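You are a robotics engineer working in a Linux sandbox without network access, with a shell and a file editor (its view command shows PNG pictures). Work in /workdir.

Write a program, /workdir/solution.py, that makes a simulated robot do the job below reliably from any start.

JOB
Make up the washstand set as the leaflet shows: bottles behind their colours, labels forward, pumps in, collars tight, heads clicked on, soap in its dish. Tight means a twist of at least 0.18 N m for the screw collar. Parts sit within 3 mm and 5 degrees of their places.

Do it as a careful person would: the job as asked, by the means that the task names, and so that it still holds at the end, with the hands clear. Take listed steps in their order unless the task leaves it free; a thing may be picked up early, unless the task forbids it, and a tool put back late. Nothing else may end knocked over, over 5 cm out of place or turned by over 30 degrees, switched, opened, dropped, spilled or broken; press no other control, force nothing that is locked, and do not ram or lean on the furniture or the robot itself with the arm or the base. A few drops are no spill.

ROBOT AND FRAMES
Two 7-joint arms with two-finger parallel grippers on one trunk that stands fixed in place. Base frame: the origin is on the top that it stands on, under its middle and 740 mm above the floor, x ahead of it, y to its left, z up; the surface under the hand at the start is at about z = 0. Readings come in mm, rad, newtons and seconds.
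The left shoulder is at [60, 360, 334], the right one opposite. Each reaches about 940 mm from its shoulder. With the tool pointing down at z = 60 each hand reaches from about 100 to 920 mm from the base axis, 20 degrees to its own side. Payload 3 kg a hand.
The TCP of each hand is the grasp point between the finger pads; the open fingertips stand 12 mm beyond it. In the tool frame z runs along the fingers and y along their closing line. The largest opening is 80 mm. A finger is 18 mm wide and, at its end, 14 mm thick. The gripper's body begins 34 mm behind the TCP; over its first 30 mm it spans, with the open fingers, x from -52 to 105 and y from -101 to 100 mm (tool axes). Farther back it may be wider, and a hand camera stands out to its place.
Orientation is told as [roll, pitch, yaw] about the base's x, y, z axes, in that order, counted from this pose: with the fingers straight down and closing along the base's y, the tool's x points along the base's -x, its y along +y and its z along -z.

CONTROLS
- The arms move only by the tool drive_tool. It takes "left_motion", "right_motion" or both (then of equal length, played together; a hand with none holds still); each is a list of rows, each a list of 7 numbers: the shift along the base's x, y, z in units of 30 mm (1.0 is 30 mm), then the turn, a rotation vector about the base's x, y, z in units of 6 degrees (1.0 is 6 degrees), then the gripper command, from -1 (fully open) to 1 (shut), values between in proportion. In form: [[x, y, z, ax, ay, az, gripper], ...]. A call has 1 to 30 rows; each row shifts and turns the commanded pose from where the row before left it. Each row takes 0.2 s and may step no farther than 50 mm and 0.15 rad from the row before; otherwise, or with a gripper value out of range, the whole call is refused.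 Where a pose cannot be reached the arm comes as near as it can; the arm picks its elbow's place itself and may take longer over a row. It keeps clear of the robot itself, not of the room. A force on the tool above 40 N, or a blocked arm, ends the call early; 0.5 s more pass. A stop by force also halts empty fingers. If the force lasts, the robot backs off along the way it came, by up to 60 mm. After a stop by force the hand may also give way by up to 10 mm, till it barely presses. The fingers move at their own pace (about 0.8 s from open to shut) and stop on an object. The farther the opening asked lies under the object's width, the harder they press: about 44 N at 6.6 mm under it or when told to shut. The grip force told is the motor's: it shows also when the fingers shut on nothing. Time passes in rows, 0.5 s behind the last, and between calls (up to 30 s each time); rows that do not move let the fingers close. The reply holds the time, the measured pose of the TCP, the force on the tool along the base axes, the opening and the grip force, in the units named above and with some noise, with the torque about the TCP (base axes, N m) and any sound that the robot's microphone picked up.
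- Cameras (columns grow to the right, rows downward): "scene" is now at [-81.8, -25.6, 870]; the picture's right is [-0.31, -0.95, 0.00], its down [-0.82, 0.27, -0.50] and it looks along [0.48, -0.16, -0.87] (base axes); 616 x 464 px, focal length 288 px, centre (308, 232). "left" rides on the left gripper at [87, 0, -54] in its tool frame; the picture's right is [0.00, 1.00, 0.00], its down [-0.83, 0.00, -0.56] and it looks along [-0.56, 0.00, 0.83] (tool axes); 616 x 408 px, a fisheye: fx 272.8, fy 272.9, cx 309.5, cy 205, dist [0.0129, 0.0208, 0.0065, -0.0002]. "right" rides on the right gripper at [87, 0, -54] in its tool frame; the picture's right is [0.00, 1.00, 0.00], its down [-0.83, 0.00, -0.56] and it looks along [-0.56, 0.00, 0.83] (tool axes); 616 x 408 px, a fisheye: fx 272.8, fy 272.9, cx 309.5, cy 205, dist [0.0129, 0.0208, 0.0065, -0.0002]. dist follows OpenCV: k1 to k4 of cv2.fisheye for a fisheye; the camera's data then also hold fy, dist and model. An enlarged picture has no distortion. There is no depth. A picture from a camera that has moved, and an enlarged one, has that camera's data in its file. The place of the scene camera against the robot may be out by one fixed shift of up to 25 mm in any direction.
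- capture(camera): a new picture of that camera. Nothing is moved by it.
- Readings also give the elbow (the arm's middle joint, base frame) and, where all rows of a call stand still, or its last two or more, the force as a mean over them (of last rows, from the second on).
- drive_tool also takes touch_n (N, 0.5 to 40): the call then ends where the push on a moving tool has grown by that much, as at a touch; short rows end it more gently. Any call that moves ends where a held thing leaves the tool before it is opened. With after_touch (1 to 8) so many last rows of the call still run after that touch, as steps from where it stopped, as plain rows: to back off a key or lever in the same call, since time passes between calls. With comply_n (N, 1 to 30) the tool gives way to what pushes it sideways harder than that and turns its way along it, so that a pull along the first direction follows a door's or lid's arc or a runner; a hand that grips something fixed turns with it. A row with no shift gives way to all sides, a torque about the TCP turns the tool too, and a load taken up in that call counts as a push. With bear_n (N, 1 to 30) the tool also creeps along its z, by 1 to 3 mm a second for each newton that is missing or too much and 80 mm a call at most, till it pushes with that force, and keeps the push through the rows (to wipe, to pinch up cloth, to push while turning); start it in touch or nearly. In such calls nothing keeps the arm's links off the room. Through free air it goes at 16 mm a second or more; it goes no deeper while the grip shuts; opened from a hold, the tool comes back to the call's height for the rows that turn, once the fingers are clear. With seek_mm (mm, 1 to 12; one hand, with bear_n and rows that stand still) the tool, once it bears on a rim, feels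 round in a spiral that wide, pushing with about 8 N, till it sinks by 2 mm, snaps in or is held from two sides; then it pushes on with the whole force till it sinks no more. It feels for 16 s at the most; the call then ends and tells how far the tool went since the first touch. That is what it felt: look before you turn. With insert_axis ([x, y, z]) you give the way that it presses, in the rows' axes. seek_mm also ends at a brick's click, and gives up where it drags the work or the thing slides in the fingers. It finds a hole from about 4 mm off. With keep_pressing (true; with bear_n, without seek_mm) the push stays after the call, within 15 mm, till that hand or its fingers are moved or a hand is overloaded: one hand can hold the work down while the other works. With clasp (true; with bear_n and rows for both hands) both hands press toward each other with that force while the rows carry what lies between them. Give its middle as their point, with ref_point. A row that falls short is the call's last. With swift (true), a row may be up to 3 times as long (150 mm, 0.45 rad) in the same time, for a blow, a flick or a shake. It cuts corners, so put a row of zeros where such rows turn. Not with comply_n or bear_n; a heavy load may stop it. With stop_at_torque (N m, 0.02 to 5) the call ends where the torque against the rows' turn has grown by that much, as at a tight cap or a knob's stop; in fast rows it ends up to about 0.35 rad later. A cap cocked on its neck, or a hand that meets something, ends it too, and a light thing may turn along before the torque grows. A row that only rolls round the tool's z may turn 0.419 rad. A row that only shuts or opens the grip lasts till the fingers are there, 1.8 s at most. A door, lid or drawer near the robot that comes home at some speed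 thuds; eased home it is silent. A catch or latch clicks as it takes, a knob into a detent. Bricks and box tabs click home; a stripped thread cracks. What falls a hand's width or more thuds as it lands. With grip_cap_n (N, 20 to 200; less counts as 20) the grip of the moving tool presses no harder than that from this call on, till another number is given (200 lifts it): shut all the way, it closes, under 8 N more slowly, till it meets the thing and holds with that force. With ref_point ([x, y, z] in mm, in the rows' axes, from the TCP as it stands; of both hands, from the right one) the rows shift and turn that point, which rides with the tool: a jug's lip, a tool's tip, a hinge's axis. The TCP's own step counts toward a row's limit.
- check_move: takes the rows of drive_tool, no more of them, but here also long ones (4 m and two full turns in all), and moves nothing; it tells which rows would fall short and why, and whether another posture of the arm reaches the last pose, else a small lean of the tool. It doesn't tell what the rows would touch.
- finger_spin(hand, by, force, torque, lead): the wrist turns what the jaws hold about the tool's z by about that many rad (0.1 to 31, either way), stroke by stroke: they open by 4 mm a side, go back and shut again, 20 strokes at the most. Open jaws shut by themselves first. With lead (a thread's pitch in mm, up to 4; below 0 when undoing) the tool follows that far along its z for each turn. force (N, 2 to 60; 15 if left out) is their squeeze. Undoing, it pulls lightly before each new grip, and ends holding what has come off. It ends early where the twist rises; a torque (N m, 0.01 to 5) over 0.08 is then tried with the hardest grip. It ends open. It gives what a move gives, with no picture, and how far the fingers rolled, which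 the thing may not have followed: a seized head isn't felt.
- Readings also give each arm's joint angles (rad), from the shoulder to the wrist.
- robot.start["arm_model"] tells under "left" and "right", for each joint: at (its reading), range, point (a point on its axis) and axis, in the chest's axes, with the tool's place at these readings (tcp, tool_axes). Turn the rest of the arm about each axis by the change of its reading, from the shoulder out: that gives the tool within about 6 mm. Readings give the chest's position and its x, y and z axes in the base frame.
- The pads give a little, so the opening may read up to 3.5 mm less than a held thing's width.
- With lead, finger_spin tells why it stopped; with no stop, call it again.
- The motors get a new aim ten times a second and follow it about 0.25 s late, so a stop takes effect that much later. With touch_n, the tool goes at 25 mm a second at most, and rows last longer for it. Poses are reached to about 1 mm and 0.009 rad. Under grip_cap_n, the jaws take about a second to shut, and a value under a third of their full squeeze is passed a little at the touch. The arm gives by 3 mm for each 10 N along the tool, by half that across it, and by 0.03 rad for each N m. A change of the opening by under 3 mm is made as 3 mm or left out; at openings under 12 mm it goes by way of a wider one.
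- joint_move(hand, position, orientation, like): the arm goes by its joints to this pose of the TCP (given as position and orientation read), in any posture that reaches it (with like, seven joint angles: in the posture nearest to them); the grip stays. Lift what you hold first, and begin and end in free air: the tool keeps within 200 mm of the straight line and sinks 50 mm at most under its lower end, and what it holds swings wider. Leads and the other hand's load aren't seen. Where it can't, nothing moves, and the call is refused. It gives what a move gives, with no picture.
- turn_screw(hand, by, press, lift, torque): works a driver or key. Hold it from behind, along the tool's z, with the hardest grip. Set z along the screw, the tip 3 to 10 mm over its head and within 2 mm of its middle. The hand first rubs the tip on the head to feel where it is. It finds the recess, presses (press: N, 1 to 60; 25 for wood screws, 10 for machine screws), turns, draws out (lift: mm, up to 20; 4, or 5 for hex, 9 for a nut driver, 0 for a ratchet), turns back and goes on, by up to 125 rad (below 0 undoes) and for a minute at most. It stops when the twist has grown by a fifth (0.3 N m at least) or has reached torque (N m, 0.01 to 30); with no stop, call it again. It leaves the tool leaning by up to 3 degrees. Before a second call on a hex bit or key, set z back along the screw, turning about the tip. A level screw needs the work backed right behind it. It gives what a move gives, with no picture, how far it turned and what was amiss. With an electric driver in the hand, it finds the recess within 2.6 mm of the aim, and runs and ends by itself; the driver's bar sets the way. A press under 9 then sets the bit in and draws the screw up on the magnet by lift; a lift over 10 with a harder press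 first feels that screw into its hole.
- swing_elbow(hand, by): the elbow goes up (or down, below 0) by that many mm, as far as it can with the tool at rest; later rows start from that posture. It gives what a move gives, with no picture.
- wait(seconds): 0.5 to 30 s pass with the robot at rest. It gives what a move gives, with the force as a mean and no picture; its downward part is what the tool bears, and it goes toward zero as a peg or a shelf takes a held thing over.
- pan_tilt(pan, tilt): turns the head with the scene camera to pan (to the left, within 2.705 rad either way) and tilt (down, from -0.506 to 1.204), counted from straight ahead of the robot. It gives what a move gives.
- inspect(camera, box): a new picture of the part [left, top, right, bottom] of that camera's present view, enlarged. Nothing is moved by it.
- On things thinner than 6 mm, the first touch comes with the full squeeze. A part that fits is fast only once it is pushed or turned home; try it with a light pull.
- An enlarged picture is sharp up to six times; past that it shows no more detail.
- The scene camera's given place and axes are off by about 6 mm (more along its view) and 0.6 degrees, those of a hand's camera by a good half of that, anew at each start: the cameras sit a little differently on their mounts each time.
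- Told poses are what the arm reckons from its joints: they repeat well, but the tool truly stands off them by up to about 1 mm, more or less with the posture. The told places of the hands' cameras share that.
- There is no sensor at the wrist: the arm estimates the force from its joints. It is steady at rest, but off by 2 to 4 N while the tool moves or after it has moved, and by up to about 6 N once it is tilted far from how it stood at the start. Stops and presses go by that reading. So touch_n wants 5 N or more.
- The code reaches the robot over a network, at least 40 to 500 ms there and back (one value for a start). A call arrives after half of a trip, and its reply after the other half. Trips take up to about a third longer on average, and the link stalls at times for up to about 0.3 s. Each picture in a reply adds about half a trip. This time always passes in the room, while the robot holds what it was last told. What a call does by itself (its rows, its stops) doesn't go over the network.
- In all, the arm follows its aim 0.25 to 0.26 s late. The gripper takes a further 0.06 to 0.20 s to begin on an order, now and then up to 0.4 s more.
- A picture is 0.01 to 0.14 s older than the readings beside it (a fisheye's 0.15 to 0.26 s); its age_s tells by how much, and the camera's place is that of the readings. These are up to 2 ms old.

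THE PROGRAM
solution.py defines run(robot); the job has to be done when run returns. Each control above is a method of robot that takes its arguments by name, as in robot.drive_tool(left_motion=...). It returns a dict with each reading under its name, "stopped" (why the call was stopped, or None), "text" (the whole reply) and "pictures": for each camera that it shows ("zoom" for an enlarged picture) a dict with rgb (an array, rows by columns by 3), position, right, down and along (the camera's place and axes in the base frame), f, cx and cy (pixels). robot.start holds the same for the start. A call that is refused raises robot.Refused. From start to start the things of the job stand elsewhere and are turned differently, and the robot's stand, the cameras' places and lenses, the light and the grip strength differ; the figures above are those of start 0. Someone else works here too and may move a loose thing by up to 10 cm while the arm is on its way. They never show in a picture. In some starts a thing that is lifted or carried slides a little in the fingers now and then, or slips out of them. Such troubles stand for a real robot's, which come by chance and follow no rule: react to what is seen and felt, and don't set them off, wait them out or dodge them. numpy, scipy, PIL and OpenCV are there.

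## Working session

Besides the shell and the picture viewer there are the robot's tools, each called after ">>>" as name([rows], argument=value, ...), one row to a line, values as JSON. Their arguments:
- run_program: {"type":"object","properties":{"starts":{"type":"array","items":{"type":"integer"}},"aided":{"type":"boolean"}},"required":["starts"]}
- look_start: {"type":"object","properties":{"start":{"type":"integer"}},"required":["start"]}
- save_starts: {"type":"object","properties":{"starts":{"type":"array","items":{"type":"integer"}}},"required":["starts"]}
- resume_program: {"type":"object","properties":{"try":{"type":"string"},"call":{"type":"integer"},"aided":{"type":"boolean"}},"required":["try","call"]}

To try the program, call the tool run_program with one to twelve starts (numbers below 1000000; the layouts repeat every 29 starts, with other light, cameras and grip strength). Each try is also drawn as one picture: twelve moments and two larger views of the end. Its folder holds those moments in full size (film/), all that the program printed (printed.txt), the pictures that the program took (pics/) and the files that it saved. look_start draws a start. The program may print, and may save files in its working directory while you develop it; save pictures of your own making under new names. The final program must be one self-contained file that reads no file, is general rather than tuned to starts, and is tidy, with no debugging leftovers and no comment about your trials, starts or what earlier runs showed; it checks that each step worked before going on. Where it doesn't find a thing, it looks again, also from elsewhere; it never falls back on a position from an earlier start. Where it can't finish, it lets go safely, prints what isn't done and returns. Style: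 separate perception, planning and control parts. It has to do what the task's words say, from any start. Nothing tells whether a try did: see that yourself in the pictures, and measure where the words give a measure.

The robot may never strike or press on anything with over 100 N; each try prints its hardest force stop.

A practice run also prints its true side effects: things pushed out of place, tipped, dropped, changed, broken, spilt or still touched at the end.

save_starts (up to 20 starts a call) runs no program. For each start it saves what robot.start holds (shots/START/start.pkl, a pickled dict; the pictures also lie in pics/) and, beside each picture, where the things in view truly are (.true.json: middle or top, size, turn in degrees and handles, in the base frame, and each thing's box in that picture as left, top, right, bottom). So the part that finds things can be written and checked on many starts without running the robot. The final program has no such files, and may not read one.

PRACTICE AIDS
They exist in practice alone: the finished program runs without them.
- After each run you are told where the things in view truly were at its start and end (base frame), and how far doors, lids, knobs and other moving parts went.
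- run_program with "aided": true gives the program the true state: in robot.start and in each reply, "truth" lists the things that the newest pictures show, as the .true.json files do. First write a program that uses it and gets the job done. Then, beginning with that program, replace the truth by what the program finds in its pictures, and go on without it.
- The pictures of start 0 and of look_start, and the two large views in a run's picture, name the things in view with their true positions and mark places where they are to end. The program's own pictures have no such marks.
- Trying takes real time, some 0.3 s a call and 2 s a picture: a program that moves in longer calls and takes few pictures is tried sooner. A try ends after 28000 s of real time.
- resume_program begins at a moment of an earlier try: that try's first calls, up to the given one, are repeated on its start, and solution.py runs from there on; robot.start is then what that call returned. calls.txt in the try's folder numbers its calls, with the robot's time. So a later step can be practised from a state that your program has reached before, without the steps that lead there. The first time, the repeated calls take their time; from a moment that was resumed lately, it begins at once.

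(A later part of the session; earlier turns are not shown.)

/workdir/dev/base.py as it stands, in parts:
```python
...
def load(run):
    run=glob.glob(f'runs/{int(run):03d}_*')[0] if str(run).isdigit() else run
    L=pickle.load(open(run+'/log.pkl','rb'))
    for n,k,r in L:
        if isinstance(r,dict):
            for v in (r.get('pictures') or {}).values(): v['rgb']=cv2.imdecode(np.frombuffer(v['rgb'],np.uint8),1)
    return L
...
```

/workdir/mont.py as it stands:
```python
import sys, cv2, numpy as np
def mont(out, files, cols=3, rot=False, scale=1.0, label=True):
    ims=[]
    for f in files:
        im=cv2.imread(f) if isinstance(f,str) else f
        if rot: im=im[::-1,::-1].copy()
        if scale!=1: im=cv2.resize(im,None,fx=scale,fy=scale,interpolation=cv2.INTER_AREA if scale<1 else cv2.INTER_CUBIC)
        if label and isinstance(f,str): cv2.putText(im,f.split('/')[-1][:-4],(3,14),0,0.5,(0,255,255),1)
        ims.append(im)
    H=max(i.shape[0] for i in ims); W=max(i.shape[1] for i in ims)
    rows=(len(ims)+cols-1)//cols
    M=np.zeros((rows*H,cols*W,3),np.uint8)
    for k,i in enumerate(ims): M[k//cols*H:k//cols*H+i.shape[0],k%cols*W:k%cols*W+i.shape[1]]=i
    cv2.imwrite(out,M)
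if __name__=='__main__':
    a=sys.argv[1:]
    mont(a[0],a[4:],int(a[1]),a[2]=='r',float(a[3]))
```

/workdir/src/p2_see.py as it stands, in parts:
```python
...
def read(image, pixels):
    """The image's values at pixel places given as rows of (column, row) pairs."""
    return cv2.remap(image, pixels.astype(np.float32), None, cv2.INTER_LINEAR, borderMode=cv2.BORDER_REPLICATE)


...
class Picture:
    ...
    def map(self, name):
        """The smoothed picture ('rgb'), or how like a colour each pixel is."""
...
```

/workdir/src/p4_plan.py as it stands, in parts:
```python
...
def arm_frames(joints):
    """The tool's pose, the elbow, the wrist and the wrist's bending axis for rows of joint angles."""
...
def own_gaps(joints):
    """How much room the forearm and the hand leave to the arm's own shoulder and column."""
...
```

```bash
cd /workdir; cat dev/truth.py; cat dev/z1.py; cat dev/base.py
```

```text
def true_of(part,pose,truth):
    key={'pump':'insert','head':'pump head'}.get(part.name,part.name.replace(' bottle',' pump bottle'))
    ts=[t for t in truth or [] if key in t['name']]; m=place(pose,part.shape.middle)
    return min(ts,key=lambda t:np.linalg.norm(np.array(t['centre'])-m)) if ts else None
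def vs_truth(part,pose):
    t=true_of(part,pose,_REC.truth)
    if not t: return ''
    m=place(pose,{'pump':(0,0,-35.5),'head':(0,-11.5,12),'collar':(0,0,9.2)}.get(part.name,part.shape.middle))
    y='' if part.kind and not part.kind.look_alike else f" yaw {wrap(np.degrees(yaw_of(pose))-t['yaw'],180 if part.name in('soap','stand') else 360):.1f}"
    return f"|err {(m-t['centre']).round(1)}{y} tilt {tilt_of(pose)/DEG:.1f}/{t['tilt']}"
def dbg_scene(w):
    seen={}
    for n,k,r in _REC.log:
        if isinstance(r,dict):
            for t in r.get('truth') or []: seen[t['name'],tuple(t['centre'])]=t
    if not seen: return
    old,_REC.truth=_REC.truth,list(seen.values())
    dbg('scene:','; '.join(t.name+vs_truth(t,t.pose)[4:].split(' tilt')[0] for t in w.scene.things if t.name not in('mast','arm foot','wall','left hand')),w.colours); _REC.truth=old
def near_truth(key,xy):
    ts=[t for t in _REC.truth or [] if key in t['name']]
    return min(ts,key=lambda t:np.linalg.norm(np.array(t['centre'][:2])-xy)) if ts else {'yaw':np.nan,'centre':[np.nan]*3,'foot_top_z':[np.nan]*2,'tilt':0}
def dbg_stroke(arm,tight,total,turned,through,want):
    if total>6.2*np.pi or not through:
        t=near_truth('collar',tight[:2,3]); dbg('stroke',round(total/DEG),round(turned/DEG),'' if through else 'STOP','Tz',arm.reading['right_torque'][2],'dz',round(arm.tool[2,3]-want[2,3],1),'true yaw',t['yaw'],t['foot_top_z'][0])
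def dbg_push(arm,tool,what):
    h=near_truth('pump head',tool[:2,3]); snap='snap' in arm.reading['text']
    dbg('PUSH',what,'SNAP' if snap else '-','dz',round(arm.tool[2,3]-tool[2,3],1),'F',arm.reading['right_force'],'head z',h['foot_top_z'][0],'yaw',h['yaw'],'lean',round(np.degrees(np.arccos(-tool[2,2]))))
def say(tag,r):
    p=np.array(r['right_position']); hs=[t for t in r.get('truth') or [] if 'pump head' in t['name']]; h=min(hs,key=lambda t:np.linalg.norm(np.array(t['centre'])-p)) if hs else None
    odd=[l for l in r['text'].split('\n') if l.strip() and not l.startswith(('t:','left_','right_','chest','head pan','left joints','right joints','stops so far'))]
    print(tag,r['t'],p,'F',r['right_force'],'M',r['right_torque'],h and (h['centre'],h['foot_top_z'][0],h['yaw'],h['tilt']),' | '.join(odd)[:420]); return 'snap' in r['text']
def circle(radius,n,turns,g=1):
    a=np.linspace(0,2*np.pi*turns,n-1); P=np.vstack([[0,0],radius*np.stack([np.cos(a),np.sin(a)],1),[0,0]])
    return [[float(x/30),float(y/30),0,0,0,0,g] for x,y in np.diff(P,axis=0)]
def run(robot):
    say('start',robot.start); still=[[0,0,0,0,0,0,1]]
    if robot.start['right_grip_width']>3:
        say('seek',robot.drive_tool(right_motion=still*3,bear_n=10,seek_mm=3,insert_axis=[0,0,-1]))
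        say('wait',robot.wait(seconds=1))
        return
    say('touch',robot.drive_tool(right_motion=[[0,0,-.05,0,0,0,1]]*10,touch_n=6))
    say('t38',robot.drive_tool(right_motion=[[0,0,-.04,0,0,0,1]]*22,touch_n=38))
    say('p1.2',robot.drive_tool(right_motion=[[0,0,-.04,0,0,0,1]]*22))
    say('p2.4',robot.drive_tool(right_motion=[[0,0,-.08,0,0,0,1]]*11))
    say('p3.6',robot.drive_tool(right_motion=[[0,0,-.12,0,0,0,1]]*7))
    say('up',robot.drive_tool(right_motion=[[0,0,.1,0,0,0,1]]*6))
    for dz in (-10,-160,100):
        print(robot.check_move(right_motion=[[-4,-10,dz/30,0,0,0,1]])['text'][-600:])
import sys,pickle,json,glob,os,time; sys.path.insert(0,'.')
for f in sorted(glob.glob('src/p*.py'),key=lambda f:f.split('/')[1].split('_')[0]): exec(compile(open(f).read(),f,'exec'))
from mont import mont
np.set_printoptions(precision=2,suppress=True,linewidth=200)
def layout(s):
    T={}
    for c in ('scene','left','right'):
        j=json.load(open(f'shots/{s}/pics/000_{c}.true.json')); j=j if isinstance(j,list) else j.get('things',j)
        for t in j: T[(t['name'],tuple(t['centre']))]=t
    return list(T.values())
def true_pose(t):
    n=t['name']; x,y,z=t['centre']; a=t['yaw']*DEG
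    if 'pump head' in n: return flat_pose(x-11.5*np.sin(a),y+11.5*np.cos(a),z-12,a)
    if 'insert' in n: return flat_pose(x,y,z+35.5,a)
    return flat_pose(x,y,t['foot_top_z'][0],a)
def true_things(ts):
    out=[]
    for t in ts:
        n=t['name']; T=true_pose(t)
        if 'caddy' in n: out.append(Thing('caddy',CADDY,T,'pale'))
        elif 'bottle' in n: out.append(Thing(n.split()[0]+' bottle',BOTTLE,T,n.split()[0],BOTTLES))
        elif 'insert' in n: out.append(Thing('pump',INSERT,T,'pale',INSERTS))
        elif 'collar' in n: out.append(Thing('collar',COLLAR,T,'black',COLLARS))
        elif 'pump head' in n: out.append(Thing('head',HEAD,T,'black',HEADS))
        elif 'soap' in n: out.append(Thing('soap',SOAP,T,'pink',SOAPS))
        elif 'leaflet' in n: out+=[Thing('leaflet',LEAFLET,T),Thing('wall',WALL,T)]
    ins=[t for t in out if t.kind is INSERTS]
    if len(ins)==3: out.append(Thing('stand',STAND,flat_pose(*np.mean([t.pose[:2,3] for t in ins],0),0,yaw_of(ins[0].pose))))
    return out+[Thing('mast',MAST,np.eye(4)),Thing('arm foot',ARM_FOOT,flat_pose(*SHOULDER[:2])),Thing('arm foot',ARM_FOOT,flat_pose(*LEFT_SHOULDER[:2]))]
def dbg(*a): print(*a)
def load(run):
    run=glob.glob(f'runs/{int(run):03d}_*')[0] if str(run).isdigit() else run
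    L=pickle.load(open(run+'/log.pkl','rb'))
    for n,k,r in L:
        if isinstance(r,dict):
            for v in (r.get('pictures') or {}).values(): v['rgb']=cv2.imdecode(np.frombuffer(v['rgb'],np.uint8),1)
    return L
def pictures_of(L,cal):
    st={}; out=[]
    for i,(n,k,r) in enumerate(L):
        if not isinstance(r,dict): continue
        st.update(r)
        if n in('capture','inspect'):
            p=Picture(list(r['pictures'].values())[0],cal,(told_pose(st,'right'),hand_screens(st['right_grip_width']))); p.truth=r.get('truth'); p.call=i; p.st=dict(st); out.append(p)
    return out
def overlay(p,shape,pose,col=(0,0,255),im=None,blockers=()):
    im=p.rgb[...,::-1].copy() if im is None else im
    pts,_,_=outline(p,shape,pose,400); pts=pts[p.shows(pts,blockers)]
    for u,v in p.project(pts): cv2.circle(im,(int(round(u)),int(round(v))),0,col,-1)
    return im
def cal_of(d):
    import re
    L=load(d); cal=Calibration(); P=pictures_of(L,cal); cal.wood=wood_tints(P[:8])
    txt=open(d+'/dbg.txt').read() if os.path.exists(d+'/dbg.txt') else open(d+'/printed.txt').read()
    m=re.search(r'calibrated \S+ \[(.*?)\] \[(.*?)\]',txt); cal.mount=make_pose(np.array(m[1].split(),float),from_rotation_vector(np.array(m[2].split(),float)*DEG))
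    return L,P,txt
def calls_of(txt,word):
    import re
    return [int(x) for x in re.findall(r'\[(\d+)\] '+word,txt)]
def nearest_truth(p,key,point=None):
    point=p.hand[0][:3,3] if point is None else point
    return min([t for t in p.truth if key in t['name']],key=lambda t:np.linalg.norm(np.array(t['centre'])-point))
```

```bash
cd /workdir; cat src/p1b_models.py; sed -n 280,336p src/p6_job.py
```

```text
def rounded_square(half, radius, z):
    quarter = np.linspace(0, np.pi / 2, 7)
    arc = np.stack([half - radius * (1 - np.cos(quarter)), half - radius * (1 - np.sin(quarter)), np.full(7, z)], 1)
    return np.vstack([arc @ turn(2, k * np.pi / 2).T for k in range(4)])


def finger_boxes(opening, margin=0.0):
    half, grow = opening / 2, np.array([[-margin], [margin]])
    return [np.sort(extent * (1, side, 1), 0) + grow for side in (-1, 1) for extent in (
        box(9.5, (half, half + 15), (-6, 12)),
        box(10, (half + 4, half + 21), (-18, -6)),
        box(10.5, (half + 10, half + 27), (-34, -18)))]


# The hand without its fingers, in the tool frame: body, block, camera on its stalk, cable and knob.
HAND_BOXES = [box(21, 102, (-60, -34)), box(24, 104, (-112, -60)), box((-52, 0), 19, (-82, -43)),
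              box((0, 80), 6, (-98, -64)), box((76, 100), 14, (-82, -46)), box((76, 109), 14, (-72, -57)),
              box(8, (0, 104), (-126, -112)), box(26, (-91, 0), (-158, -112))]
WRIST_DRUMS = [box(33, 1, (-108, -85)), box(45, 1, (-300, -108))]      # round about the tool's axis


def hand_screens(opening):
    """What of the hand hides things from its own camera."""
    return finger_boxes(opening, 1.3) + [box((-30, 22), 105, (-110, -33))]


# The caddy's front is its -y side; so are a bottle's label and a head's spout.
BOTTLE_COLOURS = ('yellow', 'green', 'purple')
POCKET_X, POCKET_Y, POCKET_FLOOR = (-80.0, 0.0, 80.0), 35.4, 12.0
MARK_Y, BLOCK_TOP, LEDGE_TOP = -2.0, 36.0, 18.2
DISH = np.array([0.0, -45.0, 12.0])
STAND_HOLES, STAND_TOP = (-60.0, 0.0, 60.0), 124.0
BOARD_TOP = 8.0
NECK_TOP = 113.0             # this and the next heights count from the bottle's foot
STEM_TOP = NECK_TOP + 34.0
COLLAR_LOOSE, COLLAR_TIGHT = 107.5, 100.0
HEAD_HOME = 135.0
THREAD_PITCH = 2.9

CADDY = Shape(
    pieces=[], boxes=[box(122, (-6.3, 73), (0, BLOCK_TOP)), box(122, (-73, -6.3), (0, LEDGE_TOP))],
    creases=np.vstack([rectangle(0, 33.35, 122, 39.65, BLOCK_TOP)[1:], rectangle(0, -49, 122, 24, LEDGE_TOP)[[0, 1, 3]],
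                       rectangle(*DISH[:2], 34.65, 23.7, LEDGE_TOP),
                       *[rectangle(x, POCKET_Y, 28.2, 28.2, BLOCK_TOP) for x in POCKET_X]]))
BOTTLE = Shape(
    pieces=[np.vstack([rounded_square(*level) for level in (
        (22, 1, 0), (24.8, 2.5, 1.5), (26, 3.6, 5), (26, 3.6, 83.5), (24.9, 3.6, 88), (21, 3.6, 93))]),
        lathe((11.9, 93), (11.9, NECK_TOP))],
    boxes=[box(26, 26, (0, 91)), box(12, 12, (91, NECK_TOP))], creases=loop(ring(8.9, NECK_TOP)))
INSERT = Shape(
    pieces=[lathe((12.15, 0), (12.15, 2.6)), lathe((7, 2.6), (7, 14.5), (6, 15.5)), lathe((4, 15.5), (4, 32.6), (3.1, 33.9)),
            lathe((7.8, 0), (7.8, -34.5), (2.65, -48)), lathe((2.65, -48), (2.65, -105))],
    boxes=[box(12, 12, (0, 2.6)), box(7, 7, (-45, 15.5)), box(4, 4, (-105, 34))])
COLLAR = Shape(pieces=[lathe((15.85, 0), (15.95, 18.4))], boxes=[box(15, 15, (0, 18.4))],
               creases=np.vstack([loop(ring(7.8, 18.4)), loop(ring(13.3, 0))]))
HEAD = Shape(
    pieces=[lathe((7.9, 0), (7.9, 11.8)), lathe((12.35, 11.8), (12.85, 12.3), (12.85, 22), (12.35, 22.7), (6, 23.7)),
            tube((0, 0, 17.8), (0, -31, 17.8), 3.3), tube((0, -30, 18.3), (0, -34.8, 13.6), 3)],
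    boxes=[box(7.8, 7.8, (0, 12)), box(12, 12, (12, 24)), box(3.3, (-36, 0), (12, 21))])
SOAP = Shape(pieces=[rounded_box(31.05, 20.1, 0, 23.8, 5.2)], boxes=[box(31, 20, (0, 24))])
STAND = Shape([], [box(100, 40, (0, 10)), box(100, 18, (0, STAND_TOP))])
LEAFLET = Shape(
    pieces=[], boxes=[box(208, 95 * (1 - level / 8), (33 * level - 33, 33 * level - 1)) for level in range(1, 8)],
    creases=loop([(-210, -96.5, 0), (210, -96.5, 0), (210, 0, 265), (-210, 0, 265)]),
    skin=np.vstack([sheet((-210, -97, 0), (420, 0, 0), (0, 96, 265), (16, 7)),
                    sheet((-210, 97, 0), (420, 0, 0), (0, -96, 265), (40, 20))]))
WALL = Shape([], [box(380, (70, 72), (0, 700))])      # a bound for the wall behind the leaflet, in its frame
MAST = Shape([], [box(42, 42, (0, 80)), box((-110, 74), 29, (75, 104))]
             + [box((-24 - z / 8, 26 - z / 9), 16 + z / 60, (z, z + 100)) for z in range(100, 900, 100)])
ARM_FOOT = Shape([], [box((-155, 0), 97, (0, 40)), box((-140, 0), 75, (0, 140)), box(72, 72, (0, 400))])
ARM_FOOT.skin = np.vstack([box_skin(extent, 18) for extent in ARM_FOOT.boxes[:2]]
                          + [ring(73 if z < 150 else 64, z, 28) for z in range(0, 400, 15)])
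PARKED_HAND = Shape([], [box(125, 125, (-20, 300))])


@dataclass(eq=False)
class Kind:
    """How parts of one sort look, lie and may be gripped."""
    name: str
    shape: Shape
    grip_height: float       # of the pads' middle on the part
    tip_floor: float         # the fingertips stay above this height on the part
    grips: list              # the hand's heading on the part (degrees), width, y of the pads' middle, cost
    leans: tuple             # of the hand on the upright part, in degrees
    symmetry: int            # the part fits its place after a turn by this many degrees; 0: after any
    look_alike: int          # its outline is the same after a turn by this many degrees; 0: after any
    downs: list              # the directions of it that can point down when it rests, the usual one first
    squeeze: float           # N
    lift: float              # it is taken up straight by so many mm


ALL_ROUND = range(0, 360, 15)
LEANS = (-30, -20, -10, 0, 10, 20, 27, 34, 41, 48, 54)
HOVER = 55                   # the hand looks from so far above its grasp
BOTTLES = Kind('bottle', BOTTLE, 82, 72, [(heading, 52, 0, 0) for heading in (0, 90, 180, 270)], LEANS, 360, 90,
               [-UP, (1, 0, 0)], 26, HOVER)
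INSERTS = Kind('pump', INSERT, 13.5, 4.2, [(heading, 14, 0, 0) for heading in ALL_ROUND], LEANS[:-1], 0, 0,
               [(1, 0, -0.09)], 24, 120)
COLLARS = Kind('collar', COLLAR, 15, 3.5, [(heading, 32, 0, 0) for heading in ALL_ROUND], LEANS, 0, 0,
               [-UP, (1, 0, 0), UP], 22, HOVER)
HEADS = Kind('head', HEAD, 17, 3.5,
             [(side + off, 25.4, 0, (off / 25) ** 2) for side in (90, 270) for off in range(-36, 37, 12)]
             + [(side, 49, -11.7, 8) for side in (0, 180)], LEANS, 360, 360,
             [-UP, UP] + [(side * x, -0.28, z) for side in (-1, 1) for x, z in ((0.96, 0), (0.88, -0.37))], 28, HOVER)
SOAPS = Kind('soap', SOAP, 20, 11,
             [(side, 62, y, abs(y) / 4) for side in (90, 270) for y in (-8, -4, 0, 4, 8)]
             + [(side, 40, 0, 0) for side in (0, 180)], (-25, -15, -6, -3) + LEANS, 180, 180, [-UP, (0, 1, 0)], 20, HOVER)


@dataclass(eq=False)
class Thing:
    name: str
    shape: Shape
    pose: np.ndarray
    colour: str = None
    kind: Kind = None
    seated: bool = False     # it is in its place in the set
    fast: bool = False       # it is screwed tight or clicked on
    front_known: bool = True

    @property
    def corners(self):
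        return place(self.pose, box_corners(self.shape.bounds))

    @property
    def middle(self):
        return place(self.pose, self.shape.middle)

    @property
    def upright(self):
        return tilt_of(self.pose) < 20 * DEG

    @property
    def screen(self):
        return self.pose, self.shape.boxes
            raise Trouble(f'the hand did not get down to the {part.name}')
        arm.grip(0, grip_cap_n=part.kind.squeeze)
        dbg('width', arm.width, plan.width, arm.reading['right_grip_force'])
        if not -4 < arm.width - plan.width < 2.5:
            self.forget(part)
            raise Trouble(f'the grip missed the {part.name}')
        self.held, self.grasp = part, plan.put
        lifted = raised(arm.aim, plan.lift)
        arm.trace([raised(arm.aim, min(16, plan.lift))], step=4)
        arm.glide(lifted, step=12)

    def see_load(self, also=()):
        """Sees how the load sits in the fingers, in a picture that shows some more points too."""
        arm, part = self.arm, self.held
        part.pose = arm.tool @ inverse(self.grasp)
        picture = arm.zoom(np.vstack([part.corners, *also]), 8)
        fit = fit_held(picture, part, self.grasp, self.scene.screens(part))
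        dbg('held', part.name, 'score', round(fit.score, 2), 'sharp', round(fit.sharp, 2), 'seen', round(fit.seen, 2), 'slip', (inverse(part.pose) @ fit.pose)[:3, 3], round(angle_between(fit.pose, part.pose) / DEG, 1), vs_truth(part, fit.pose))
        if fit.score < LIKELY or arm.width < 3:
            raise Trouble(f'the {part.name} is not seen in the fingers')
        part.pose, self.grasp = fit.pose, inverse(fit.pose) @ arm.tool
        return picture

    def bring(self, tool):
        """Takes the loaded hand to a pose; straight there if that is near."""
        if distances(self.arm.tool, tool) > 90:
            self.travel(tool)
        else:
            self.arm.glide(tool, step=12)

    def aim_load(self, seat):
        """Sees how the load sits in the fingers and where its seat is, till it hangs right above that."""
        arm, scene = self.arm, self.scene
        for _ in range(TRIES):
            over, obstacles = seat.over(self.grasp), Obstacles(scene, self.held, seat.hosts, seat.way())
            self.bring(peep_pose(obstacles, over, arm.width, self.load, seat.landmarks()))
            seat.refit(self.see_load(seat.landmarks()), scene)
            if np.isinf(obstacles.costs((seat.goal() @ self.grasp)[None], arm.width, (0, seat.rise), -1.5)[0]):
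                raise Trouble(f'the {self.held.name} sits badly in the fingers')
            if distances(seat.over(self.grasp), over) < 10:
                arm.settle(seat.over(self.grasp))
                return
        raise Trouble(f'the {self.held.name} does not come to rest in the fingers')

    def lower(self, rise, way=UP):
        """Lowers the load from so far above its goal till it touches. Tells how far above the goal it then is."""
        arm = self.arm
        bottom = shifted(arm.aim, -(rise + 4) * way)
        if not (rise > 40 and arm.feel(shifted(bottom, 30 * way), step=5)):
            arm.feel(bottom, step=2.5)
        return arm.tool[2, 3] - bottom[2, 3] - 4

    def grope(self, seat):
        """Lowers the load into its seat. If it lands on the rim, it is lifted and tried a little aside, all round."""
        arm = self.arm
        height = self.lower(seat.rise, seat.way())
        over, rise = raised(arm.aim, 4), height + 4
```

View /workdir/runs/021_start13/film.png

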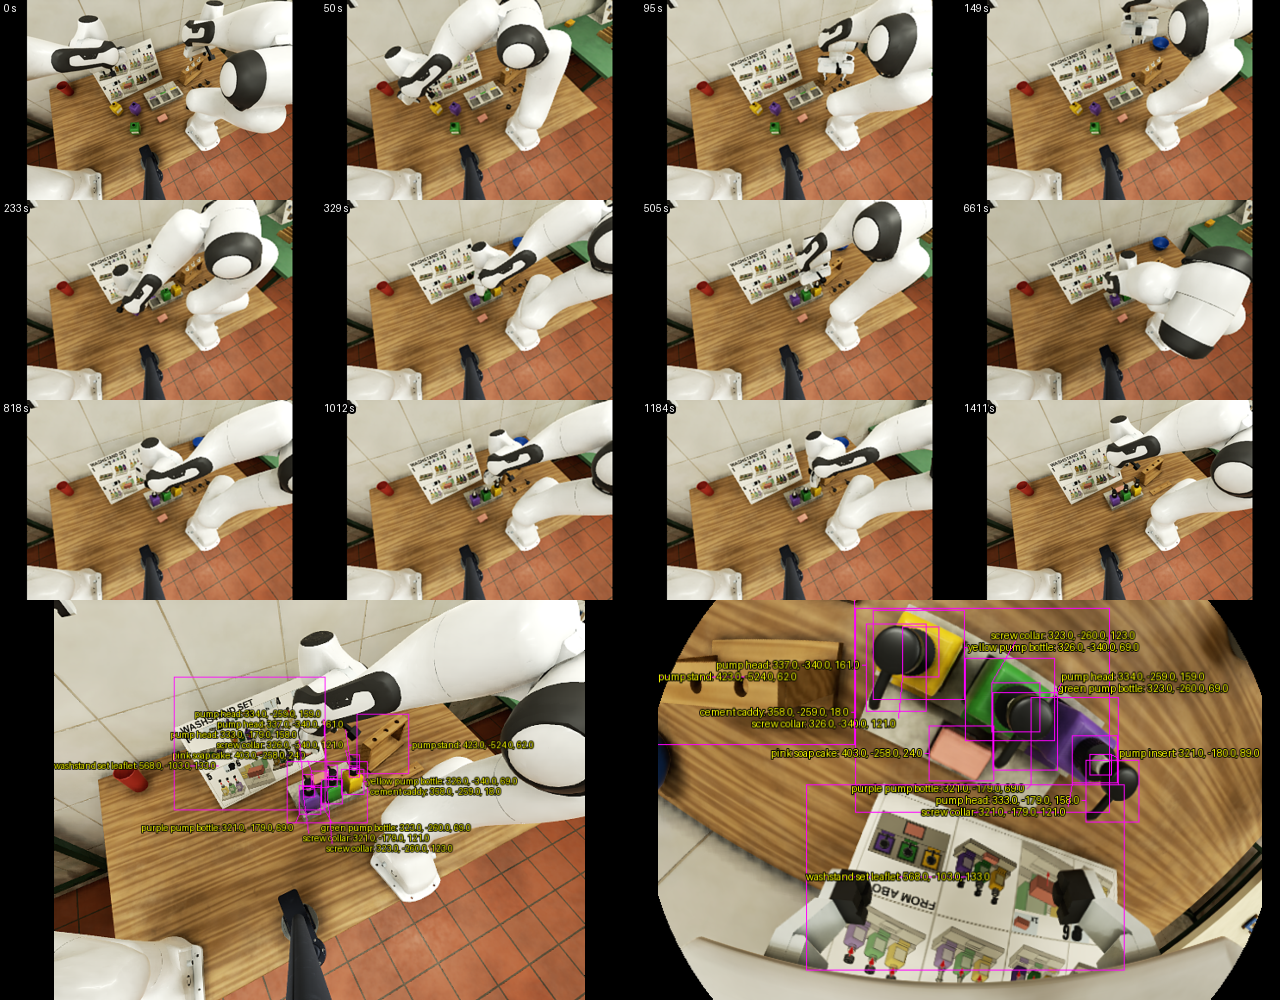

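```bash
cd /workdir; sed -n 96,146p runs/021_start13/dbg.txt | cut -c1-330 | grep -v "hardest press of base, trunk or arm so far: 41 N$"; sed -n 355,372p runs/021_start13/calls.txt | cut -c1-200
```

```text
[354] stroke 719 11 STOP Tz 0.05 dz -0.2 true yaw -16.0 114.0
[357] check collar score 0.8 sharp 0.89 seen 0.61 shift [ 0.16 -0.06  1.38] tilt 2.6 spin 0.0 |err [-1.5 -0.2 -0.4] tilt 2.6/0
[357] == collar cost 13.2 lean 41 t 663.3  
[366] take collar score 0.93 sharp 0.92 seen 1.0 moved 0.5 |err [-1.2  0.8  0. ] tilt 0.0/0
[368] drive_tool: the right forearm leant on something, up to 43 N | hardest press of base, trunk or arm so far: 41 N | stopped in row 5 (right hand): the arm was blocked (forearm on something outside); the commanded pose is now the measured one
[368] TROUBLE the move was stopped: stopped in row 5 (right hand): the arm was blocked (forearm on something outside); the commanded pose is now the measured one
[386] caddy again 0.93 0.9
[386] scene: leaflet [  0.6  -0.8 -18. ] yaw -0.0; caddy [-1.8 -0.1  0.3] yaw 0.3; stand [-0.5  0.2  0. ] yaw 0.4; pump [ 0.1 -0.2 -0.1]; pump [-1.6 -0.4  0.3]; pump [-0.6 -0.5 -0.1]; yellow bottle [-0.9  0.1 -0.8] yaw 2.0; green bottle [-0.9 -0.2  0. ] yaw 2.1; purple bottle [-1.5  0.4 -0.7] yaw 0.7; soap [-1.4  0.3  1.5] yaw -
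[386] == collar cost 13.2 lean 41 t 706.4  
[394] take collar score 0.91 sharp 0.9 seen 1.0 moved 0.1 |err [-1.3  0.7  0. ] tilt 0.0/0
[396] drive_tool: the right forearm leant on something, up to 42 N | hardest press of base, trunk or arm so far: 41 N | stopped in row 5 (right hand): the arm was blocked (forearm on something outside); the commanded pose is now the measured one
[396] TROUBLE the move was stopped: stopped in row 5 (right hand): the arm was blocked (forearm on something outside); the commanded pose is now the measured one
[418] caddy again 0.87 0.6
[418] scene: leaflet [  0.6  -0.8 -18. ] yaw -0.0; caddy [-1.8 -0.1  0.3] yaw 0.3; stand [-0.5  0.2  0. ] yaw 0.4; pump [ 0.1 -0.2 -0.1]; pump [-1.6 -0.4  0.3]; pump [-0.6 -0.5 -0.1]; yellow bottle [-0.9  0.1 -0.8] yaw 2.0; green bottle [-0.9 -0.2  0. ] yaw 2.1; purple bottle [-1.5  0.4 -0.7] yaw 0.7; soap [-1.4  0.3  1.5] yaw -
[418] == collar cost 13.2 lean 41 t 753.7  
355 661.3 s drive_tool
356 663.3 s drive_tool
357 663.5 s inspect
358 668.1 s joint_move
359 670.4 s joint_move
360 672.8 s joint_move
361 674.4 s joint_move
362 676.0 s joint_move
363 677.2 s joint_move
364 678.5 s joint_move
365 679.8 s drive_tool
366 680.0 s inspect
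367 681.2 s drive_tool
368 683.5 s drive_tool
369 685.6 s drive_tool
370 688.2 s joint_move
371 689.4 s joint_move
372 691.8 s joint_move
```

```bash
cd /workdir; cat dev/draw.py | head -60; cat > tmp/a1.py <<'E'
exec(open('dev/base.py').read())
L=load('runs/021_start13')
for i in range(363,371):
    n,k,r=L[i]
    if 'right_position' in r: print(i,n,r['right_position'],r['right_orientation'],r['right_joint angles'],r['right_elbow'],r['right_force'])
q=np.array([L[368][2]['right_joint angles']]); T,e,w,a=arm_frames(q); print(T[0],e,w,a,own_gaps(q))
print(L[368][2]['text'][-900:])
seen={}
for n,k,r in L[:369]:
    if isinstance(r,dict):
        for t in r.get('truth') or []: seen[t['name'],tuple(np.round(np.array(t['centre'])/8))]=t
for t in seen.values():
    if not any(k in t['name'] for k in ('insert','collar','bottle','head')): print(t['name'],t['centre'],t['size'],t['yaw'])
E
python3 tmp/a1.py; ls runs/021_start13/pics | sed -n '50,70p'
```

```text
def draw(things,tools=(),size=500,opening=48):
    im=np.full((1000,1000,3),255,np.uint8); uv=lambda p:np.stack([(280-p[...,1])*0.95,(880-p[...,0])],-1).round().astype(np.int32)
    for t in things:
        if t.name in('wall','left hand'): continue
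        for b in t.shape.boxes:
            if b[0,2]<330: cv2.polylines(im,[cv2.convexHull(uv(place(t.pose,box_corners(b))))],True,{'yellow':(0,200,220),'green':(0,160,0),'purple':(200,0,150),'pink':(160,120,255),'black':(0,0,0)}.get(t.colour,(140,140,140)),2)
    for T in tools:
        for b in HAND_BOXES+finger_boxes(opening): cv2.polylines(im,[cv2.convexHull(uv(place(T,box_corners(b))))],True,(255,0,0),1)
    return cv2.resize(im,(size,size),interpolation=cv2.INTER_AREA)
363 joint_move [292.0, -595.8, 147.8] [-0.348, 0.305, -0.37] [1.244, 0.822, -1.627, 2.793, 0.611, 0.808, -0.723] [211.0, -170.0, 553.1] [0.6, 0.0, 1.1]
364 joint_move [178.7, -463.5, 74.0] [0.0, 0.717, 0.002] [1.421, 0.745, -1.367, 2.993, 0.724, 1.007, -0.901] [173.9, -148.0, 555.2] [0.6, 0.6, -0.4]
365 drive_tool [179.0, -463.8, 74.0] [0.0, 0.715, 0.0] [1.417, 0.745, -1.367, 2.991, 0.724, 1.007, -0.901] [173.9, -149.1, 555.1] [0.5, 0.4, -1.1]
367 drive_tool [179.0, -463.8, 74.0] [0.0, 0.715, 0.0] [1.417, 0.745, -1.367, 2.991, 0.724, 1.007, -0.901] [173.9, -149.1, 555.1] [0.7, 0.6, -1.2]
368 drive_tool [179.0, -464.8, 70.6] [0.002, 0.714, -0.002] [1.391, 0.733, -1.347, 2.99, 0.726, 0.99, -0.901] [180.0, -153.2, 556.0] [0.8, -0.7, 0.0]
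369 drive_tool [178.8, -464.2, 125.6] [0.002, 0.714, -0.003] [1.682, 0.852, -1.698, 3.021, 0.604, 1.213, -0.909] [115.1, -121.1, 550.0] [0.3, -1.1, -0.7]
370 joint_move [286.4, -530.0, 185.4] [-0.246, 0.309, -0.416] [1.606, 0.866, -1.927, 2.855, 0.571, 1.07, -0.606] [129.9, -135.1, 561.1] [0.9, 0.5, 0.4]
[[  -0.76    0.     -0.65  179.01]
 [  -0.      1.      0.   -464.3 ]
 [   0.65    0.     -0.76   70.52]
 [   0.      0.      0.      1.  ]] [[ 179.39 -152.97  556.59]] [[ 273.45 -396.35  263.02]] [[ 0.59  0.62 -0.51]] [6.42]
que: [0.08, -0.19, 0.15]
left_grip_width: 79.9
left_grip_force: 0.1
left_joint angles: [0.616, -0.386, 0.058, 1.48, 0.024, 2.047, 0.682]
left_elbow: [23.0, 381.2, 657.9]
right_position: [179.0, -464.8, 70.6]
right_orientation: [0.002, 0.714, -0.002]
right_force: [0.8, -0.7, 0.0]
right_torque: [0.05, -0.09, 0.07]
right_grip_width: 48.2
right_grip_force: 0.1
right_joint angles: [1.391, 0.733, -1.347, 2.99, 0.726, 0.99, -0.901]
right_elbow: [180.0, -153.2, 556.0]
right joints allow a turn about the tool's z of: [3.316, -3.491]
the right forearm leant on something, up to 43 N
chest position: [-0.1, 0.0, 334.0]
chest axes: [[1.0, 0.0, 0.0], [0.0, 1.0, 0.0], [0.0, 0.0, 1.0]]
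head pan, tilt: [-0.452, 1.061]
hardest press of base, trunk or arm so far: 41 N
stops so far: 1
stopped in row 5 (right hand): the arm was blocked (forearm on something outside); the commanded pose is now the measured one
cement caddy [358.0, -259.0, 18.0] [244.0, 146.0, 36.0] 91.0
pink soap cake [202.0, -177.0, 12.0] [62.0, 40.0, 24.0] 94.0
washstand set leaflet [568.0, -103.0, 133.0] [420.0, 193.0, 265.0] -84.0
pump stand [423.0, -524.0, 62.0] [200.0, 80.0, 124.0] -73.0
peg board [294.0, -538.0, 8.0] [180.0, 44.0, 16.0] -85.0
tall cup [680.0, 340.0, 48.0] [72.0, 70.0, 95.0] -90.0
small bowl [660.0, -770.0, 30.0] [140.0, 136.0, 61.0] -90.0
062_zoom.png
064_zoom.json
064_zoom.png
067_zoom.json
067_zoom.png
069_zoom.json
069_zoom.png
072_zoom.json
072_zoom.png
081_zoom.json
081_zoom.png
101_zoom.json
101_zoom.png
116_zoom.json
116_zoom.png
128_zoom.json
128_zoom.png
130_zoom.json
130_zoom.png
137_zoom.json
137_zoom.png
```

```bash
cd /workdir; cat > tmp/a2.py <<'E'
exec(open('dev/base.py').read())
L=load(sys.argv[1]); a,b=map(int,sys.argv[2:4]); P=np.array(list(map(float,sys.argv[4:6])))
for i in range(a,b):
    n,k,r=L[i]
    if not isinstance(r,dict) or 'right_position' not in r: continue
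    ts=r.get('truth') or []
    def near(key):
        c=[t for t in ts if key in t['name'] and np.linalg.norm(np.array(t['centre'][:2])-P)<20]
        return (c[0]['centre'],c[0]['foot_top_z'][0],c[0]['yaw'],c[0]['tilt']) if c else None
    odd=[l for l in r['text'].split('\n') if l.startswith(('heard','stopped'))]
    print(i,r['t'],r['right_position'],'w',r['right_grip_width'],'F',r['right_force'],'Tz',r['right_torque'][2],*[near(k) for k in sys.argv[6:]],[o[:70] for o in odd])
E
python3 tmp/a2.py runs/021_start13 320 357 323 -260 collar insert bottle
```

```text
320 573.0 [322.1, -259.9, 189.5] w 31.4 F [0.6, -1.7, 0.6] Tz -0.03 ([323.0, -260.0, 182.0], 173.0, -35.0, 0) ([323.0, -260.0, 90.0], 20.0, 15.0, 0) ([323.0, -260.0, 69.0], 12.0, 92.0, 0) []
321 575.0 [321.8, -260.2, 163.9] w 31.4 F [0.1, -1.6, 0.9] Tz 0.06 ([323.0, -260.0, 156.0], 147.0, -36.0, 0) ([323.0, -260.0, 90.0], 20.0, 15.0, 0) ([323.0, -260.0, 69.0], 12.0, 92.0, 0) []
322 578.4 [322.5, -259.4, 136.2] w 31.4 F [-0.7, -1.5, 2.5] Tz -0.01 ([324.0, -260.0, 129.0], 119.0, -36.0, 0) ([324.0, -260.0, 90.0], 20.0, 15.0, 0) ([323.0, -260.0, 69.0], 12.0, 91.0, 0) ['stopped in row 13 (right hand): the force on the tool changed by as mu']
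323 579.4 [322.4, -259.4, 136.1] w 42.5 F [-0.1, -1.7, 0.3] Tz 0.0 ([323.0, -260.0, 128.0], 119.0, -36.0, 0) ([324.0, -260.0, 90.0], 20.0, 15.0, 0) ([323.0, -260.0, 69.0], 12.0, 91.0, 0) []
324 581.5 [322.1, -259.5, 191.1] w 42.5 F [0.1, -0.7, 0.6] Tz 0.04 ([323.0, -260.0, 128.0], 119.0, -36.0, 0) ([324.0, -260.0, 90.0], 20.0, 15.0, 0) ([323.0, -260.0, 69.0], 12.0, 91.0, 0) []
326 584.0 [321.9, -260.9, 193.4] w 42.5 F [1.0, -0.9, 0.2] Tz 0.13 ([323.0, -260.0, 128.0], 119.0, -36.0, 0) ([324.0, -260.0, 90.0], 20.0, 15.0, 0) ([323.0, -260.0, 69.0], 12.0, 91.0, 0) []
327 585.4 [321.9, -260.7, 193.3] w 46.3 F [0.7, -0.8, 0.3] Tz 0.14 ([323.0, -260.0, 128.0], 119.0, -36.0, 0) ([324.0, -260.0, 90.0], 20.0, 15.0, 0) ([323.0, -260.0, 69.0], 12.0, 91.0, 0) []
328 588.4 [322.0, -260.2, 139.3] w 46.3 F [0.6, -0.8, 2.0] Tz 0.04 ([323.0, -260.0, 128.0], 119.0, -36.0, 0) ([324.0, -260.0, 90.0], 20.0, 15.0, 0) ([323.0, -260.0, 69.0], 12.0, 91.0, 0) []
329 589.8 [322.0, -260.2, 139.3] w 31.2 F [0.8, -0.8, 1.9] Tz 0.04 ([323.0, -260.0, 129.0], 119.0, -36.0, 0) ([323.0, -260.0, 90.0], 20.0, 15.0, 0) ([323.0, -260.0, 69.0], 12.0, 91.0, 0) []
330 594.1 [322.4, -260.5, 138.0] w 31.2 F [0.6, -0.6, 3.7] Tz -0.15 ([322.0, -260.0, 127.0], 118.0, -156.0, 0) ([323.0, -261.0, 89.0], 20.0, 14.0, 0) ([323.0, -260.0, 69.0], 12.0, 90.0, 0) []
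331 595.5 [322.3, -260.4, 138.0] w 44.4 F [0.1, -2.0, -0.2] Tz -0.19 ([323.0, -260.0, 127.0], 118.0, -156.0, 0) ([323.0, -261.0, 90.0], 20.0, 14.0, 0) ([323.0, -260.0, 69.0], 12.0, 90.0, 0) []
332 599.8 [321.1, -260.6, 136.6] w 44.4 F [0.7, -1.6, 0.8] Tz 0.12 ([323.0, -260.0, 127.0], 118.0, -156.0, 0) ([323.0, -261.0, 90.0], 20.0, 14.0, 0) ([323.0, -260.0, 69.0], 12.0, 90.0, 0) []
333 601.2 [321.1, -260.6, 136.6] w 31.2 F [0.7, -1.5, 1.0] Tz 0.11 ([322.0, -261.0, 128.0], 118.0, -156.0, 0) ([323.0, -261.0, 90.0], 20.0, 14.0, 0) ([322.0, -260.0, 69.0], 12.0, 90.0, 0) []
334 605.5 [321.6, -260.3, 135.6] w 31.2 F [0.3, -1.7, 3.8] Tz 0.13 ([321.0, -260.0, 127.0], 117.0, 84.0, 1) ([322.0, -260.0, 90.0], 20.0, 14.0, 1) ([322.0, -260.0, 69.0], 12.0, 89.0, 1) []
335 606.5 [321.5, -260.3, 135.5] w 44.2 F [-0.1, -2.6, 1.2] Tz 0.14 ([323.0, -260.0, 126.0], 117.0, 84.0, 0) ([323.0, -260.0, 90.0], 20.0, 13.0, 0) ([323.0, -260.0, 69.0], 12.0, 90.0, 0) []
336 610.8 [321.3, -260.6, 136.6] w 44.2 F [0.8, -2.6, -0.5] Tz 0.06 ([323.0, -260.0, 126.0], 117.0, 84.0, 0) ([323.0, -260.0, 90.0], 20.0, 13.0, 0) ([323.0, -260.0, 69.0], 12.0, 90.0, 0) []
337 612.4 [321.3, -260.5, 136.6] w 31.2 F [0.8, -2.4, -0.2] Tz 0.06 ([322.0, -261.0, 127.0], 118.0, 84.0, 0) ([323.0, -261.0, 90.0], 20.0, 13.0, 0) ([323.0, -260.0, 69.0], 12.0, 90.0, 0) []
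338 616.7 [321.8, -260.7, 135.4] w 31.2 F [0.1, -0.3, 2.6] Tz 0.13 ([322.0, -261.0, 126.0], 116.0, -36.0, 1) ([322.0, -261.0, 90.0], 20.0, 14.0, 0) ([322.0, -260.0, 69.0], 12.0, 90.0, 0) []
339 617.7 [321.6, -260.2, 134.3] w 44.4 F [-0.2, -1.4, 0.2] Tz 0.2 ([323.0, -260.0, 125.0], 116.0, -36.0, 0) ([323.0, -260.0, 90.0], 20.0, 14.0, 0) ([323.0, -260.0, 69.0], 12.0, 90.0, 0) []
340 622.0 [321.8, -261.1, 136.5] w 44.4 F [1.4, -0.4, -0.2] Tz 0.08 ([323.0, -260.0, 125.0], 116.0, -36.0, 0) ([323.0, -260.0, 90.0], 20.0, 14.0, 0) ([323.0, -260.0, 69.0], 12.0, 90.0, 0) []
341 623.4 [321.8, -261.1, 136.4] w 31.2 F [1.5, -0.3, 0.0] Tz 0.08 ([322.0, -261.0, 126.0], 116.0, -36.0, 0) ([323.0, -260.0, 90.0], 20.0, 14.0, 0) ([322.0, -260.0, 69.0], 12.0, 90.0, 0) []
342 627.7 [322.0, -260.6, 135.3] w 31.2 F [-0.5, -0.4, 4.4] Tz -0.01 ([323.0, -260.0, 124.0], 115.0, -156.0, 0) ([323.0, -260.0, 90.0], 20.0, 13.0, 0) ([323.0, -260.0, 69.0], 12.0, 89.0, 0) []
343 628.7 [321.5, -261.6, 134.2] w 44.4 F [-0.1, -1.3, 0.9] Tz -0.01 ([323.0, -260.0, 124.0], 115.0, -156.0, 0) ([323.0, -260.0, 90.0], 20.0, 13.0, 0) ([323.0, -260.0, 69.0], 12.0, 89.0, 0) []
344 633.0 [321.6, -259.4, 135.4] w 44.4 F [0.6, -2.3, -0.2] Tz 0.03 ([323.0, -260.0, 124.0], 115.0, -156.0, 0) ([323.0, -260.0, 90.0], 20.0, 13.0, 0) ([323.0, -260.0, 69.0], 12.0, 89.0, 0) []
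345 634.2 [321.7, -259.4, 135.4] w 31.2 F [0.5, -2.5, -0.2] Tz 0.02 ([323.0, -259.0, 125.0], 115.0, -156.0, 0) ([323.0, -260.0, 90.0], 20.0, 13.0, 0) ([323.0, -260.0, 69.0], 12.0, 89.0, 0) []
346 639.3 [322.4, -259.7, 134.3] w 31.2 F [0.7, -2.8, 4.5] Tz 0.16 ([322.0, -260.0, 123.0], 114.0, 84.0, 0) ([323.0, -260.0, 89.0], 20.0, 14.0, 0) ([322.0, -260.0, 68.0], 12.0, 90.0, 0) []
347 640.3 [321.6, -258.9, 133.2] w 44.4 F [0.1, -1.4, 0.8] Tz 0.18 ([322.0, -260.0, 123.0], 114.0, 84.0, 0) ([323.0, -260.0, 90.0], 20.0, 14.0, 0) ([322.0, -260.0, 69.0], 12.0, 90.0, 0) []
348 644.6 [322.2, -261.0, 134.2] w 44.4 F [0.9, -1.7, 0.4] Tz -0.13 ([322.0, -260.0, 123.0], 114.0, 84.0, 0) ([323.0, -260.0, 90.0], 20.0, 14.0, 0) ([322.0, -260.0, 69.0], 12.0, 90.0, 0) []
349 646.4 [322.3, -261.1, 134.2] w 31.2 F [0.8, -1.7, 0.3] Tz -0.13 ([322.0, -260.0, 124.0], 115.0, 84.0, 0) ([322.0, -260.0, 90.0], 20.0, 15.0, 0) ([322.0, -260.0, 69.0], 12.0, 90.0, 0) []
350 651.3 [321.7, -260.9, 133.2] w 31.2 F [1.0, -0.9, 0.4] Tz 0.35 ([323.0, -260.0, 123.0], 114.0, -4.0, 0) ([323.0, -260.0, 90.0], 20.0, 15.0, 0) ([323.0, -260.0, 69.0], 12.0, 91.0, 0) ['stopped in row 13 (right hand): the torque grew by the amount asked; t']
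351 652.5 [321.7, -260.9, 133.2] w 44.4 F [0.7, -1.0, 0.5] Tz 0.33 ([323.0, -260.0, 123.0], 114.0, -4.0, 0) ([323.0, -260.0, 90.0], 20.0, 15.0, 0) ([323.0, -260.0, 69.0], 12.0, 91.0, 0) []
352 656.0 [322.0, -260.2, 133.0] w 44.4 F [-0.5, -1.6, 0.6] Tz -0.19 ([323.0, -260.0, 123.0], 114.0, -4.0, 0) ([323.0, -260.0, 90.0], 20.0, 15.0, 0) ([323.0, -260.0, 69.0], 12.0, 91.0, 0) []
353 658.0 [322.1, -260.2, 133.0] w 31.2 F [-0.7, -1.8, 0.3] Tz -0.19 ([323.0, -260.0, 123.0], 114.0, -4.0, 0) ([323.0, -260.0, 90.0], 20.0, 15.0, 0) ([323.0, -260.0, 69.0], 12.0, 91.0, 0) []
354 660.2 [322.0, -260.0, 132.9] w 31.2 F [0.5, -1.9, 1.0] Tz 0.05 ([323.0, -260.0, 123.0], 114.0, -16.0, 0) ([323.0, -260.0, 90.0], 20.0, 14.0, 0) ([323.0, -260.0, 69.0], 12.0, 89.0, 0) ['stopped in row 6 (right hand): the torque grew by the amount asked; th']
355 661.3 [321.9, -260.0, 132.9] w 44.4 F [0.6, -2.0, 1.0] Tz 0.06 ([323.0, -260.0, 123.0], 114.0, -16.0, 0) ([323.0, -260.0, 90.0], 20.0, 14.0, 0) ([323.0, -260.0, 69.0], 12.0, 89.0, 0) []
356 663.3 [321.5, -260.5, 188.0] w 44.4 F [0.5, -1.0, -0.3] Tz 0.0 ([323.0, -260.0, 123.0], 114.0, -16.0, 0) ([323.0, -260.0, 90.0], 20.0, 14.0, 0) ([323.0, -260.0, 69.0], 12.0, 89.0, 0) []
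```

```bash
cd /workdir; grep -l -i "crack\|strip" runs/*/*.txt | head; grep -h -i "crack\|strip" runs/*/*.txt | cut -c1-250 | head; grep -n -i "twist\|strip\|slip" src_v1/p5*.py src_v1/p6*.py | head -20; ls dev/x*.py; head -50 dev/x5.py
```

```text
src_v1/p5_control.py:18:    twist = rotation_vector(goal[:3, :3] @ start[:3, :3].T)
src_v1/p5_control.py:19:    count = int(max(1, np.ceil(np.linalg.norm(shift) / step), np.ceil(np.linalg.norm(twist) / 0.13)))
src_v1/p5_control.py:21:    return [[float(value) for value in (*shift / count / 30, *twist / count / (6 * DEG), grip)]] * count
src_v1/p6_job.py:8:TWIST = 0.33                 # N m: well over the asked twist, as the arm only estimates it
src_v1/p6_job.py:183:            dbg('held', part.name, 'score', round(fit.score, 2), 'seen', round(fit.seen, 2), 'slip', (inverse(part.pose) @ fit.pose)[:3, 3], round(angle_between(fit.pose, part.pose) / DEG, 1), vs_truth(part, fit.pose))
src_v1/p6_job.py:298:        """Screws a collar down, stroke by stroke, till the fingers slip on it with more than the asked twist."""
src_v1/p6_job.py:317:            through = arm.trace([hand(*pair) for pair in zip(heights[1:], turns[1:])], stop_at_torque=TWIST)
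dev/x2.py
dev/x3.py
dev/x4.py
dev/x5.py
dev/x6.py
dev/xlib.py
def run(robot):
    x=X(robot)
    try: go(x,robot)
    finally: x.save()
def near(x,name,P): 
    return [(t['centre'],t['yaw'],t['tilt']) for t in x.things(name) if np.hypot(t['centre'][0]-P[0],t['centre'][1]-P[1])<130*(name=='caddy')+30]
def go(x,robot):
    H='right'; x.cap(H)
    C=np.array([431.6,-273.6,0]); Rc=Rz(50)
    def rows(r,**k): return x.upd(robot.drive_tool(right_motion=[[float(v) for v in a] for a in r],**k))
    def to(P,yaw):
        r=x.upd(robot.joint_move(hand=H,position=[P[0],P[1],230],orientation=[0,0,np.radians(yaw)],like=[0.3,-0.3,0,2.5,0,0.9,0.3-np.radians(yaw)])); x.show(H,r,'jm'); print(r['right_joint angles'])
    def state(P):
        x.zoom(H,[P[0],P[1],125],300,'s',1.0); print('   truth',near(x,'collar',P),near(x,'bottle',P),near(x,'caddy',P))
    def creep(P,step,limit,nmax):
        x.grip(H,0,2); t0=x.st['right_torque'][2]; s=''
        for k in range(nmax):
            r=rows([[0,0,-2.5*step/360/30,0,0,-step/6,1]]); s+=f" {np.degrees(r['right_orientation'][2]):.1f}:{r['right_torque'][2]:.2f}"
            if r.get('sound') or 'sound' in r['text'] or 'heard' in r['text']: s+=' SOUND '+r['text'][-200:]
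            if r['right_torque'][2]-t0>limit: break
        print(s); a=x.upd(robot.wait(seconds=1))['right_torque'][2]; state(P); x.grip(H,42,2); b=x.upd(robot.wait(seconds=1))['right_torque'][2]; print('held',a,'free',b); state(P)
        return a-b
    P=C+Rc@[80,35.4,0]; to(P,100); x.move(H,[P[0],P[1],132],w=44,still=2)
    for k in range(6):
        if creep(P,6,0.35,25)>0.2: break
        rows([[0,0,0,0,0,(100-np.degrees(x.st['right_orientation'][2]))/6/10,x.g[H]]]*10)
    creep(P,1.5,0.3,20)
    x.move(H,[P[0],P[1],230])
    P=C+Rc@[0,35.4,0]; to(P,60); x.move(H,[P[0],P[1],134],w=44,still=2)
    for k in range(3):
        r=x.upd(robot.finger_spin(hand=H,by=18,force=20,torque=0.25,lead=2.5)); x.show(H,r,'spin'); print(r['stopped'],r['right_joint angles']); state(P)
        if r['stopped'] or r['fingers rolled']<17: break
    creep(P,1.0,0.4,20)
    x.move(H,[P[0],P[1],230])
    # settling
    to(P,30); p0=x.pose(H)[0]; cmd=np.array([P[0],P[1],230.]); rng=np.random.default_rng(0)
    for k in range(14):
        d=rng.normal(size=3)*[10,10,5]*(1 if k%2==0 else 0.06); cmd=cmd+d
        rows([[*(d/30),0,0,0,x.g[H]]]); e=x.pose(H)[0]-cmd
        rows([[0]*6+[x.g[H]]]*3); print(d.round(1),e.round(1),(x.pose(H)[0]-cmd).round(1))
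```

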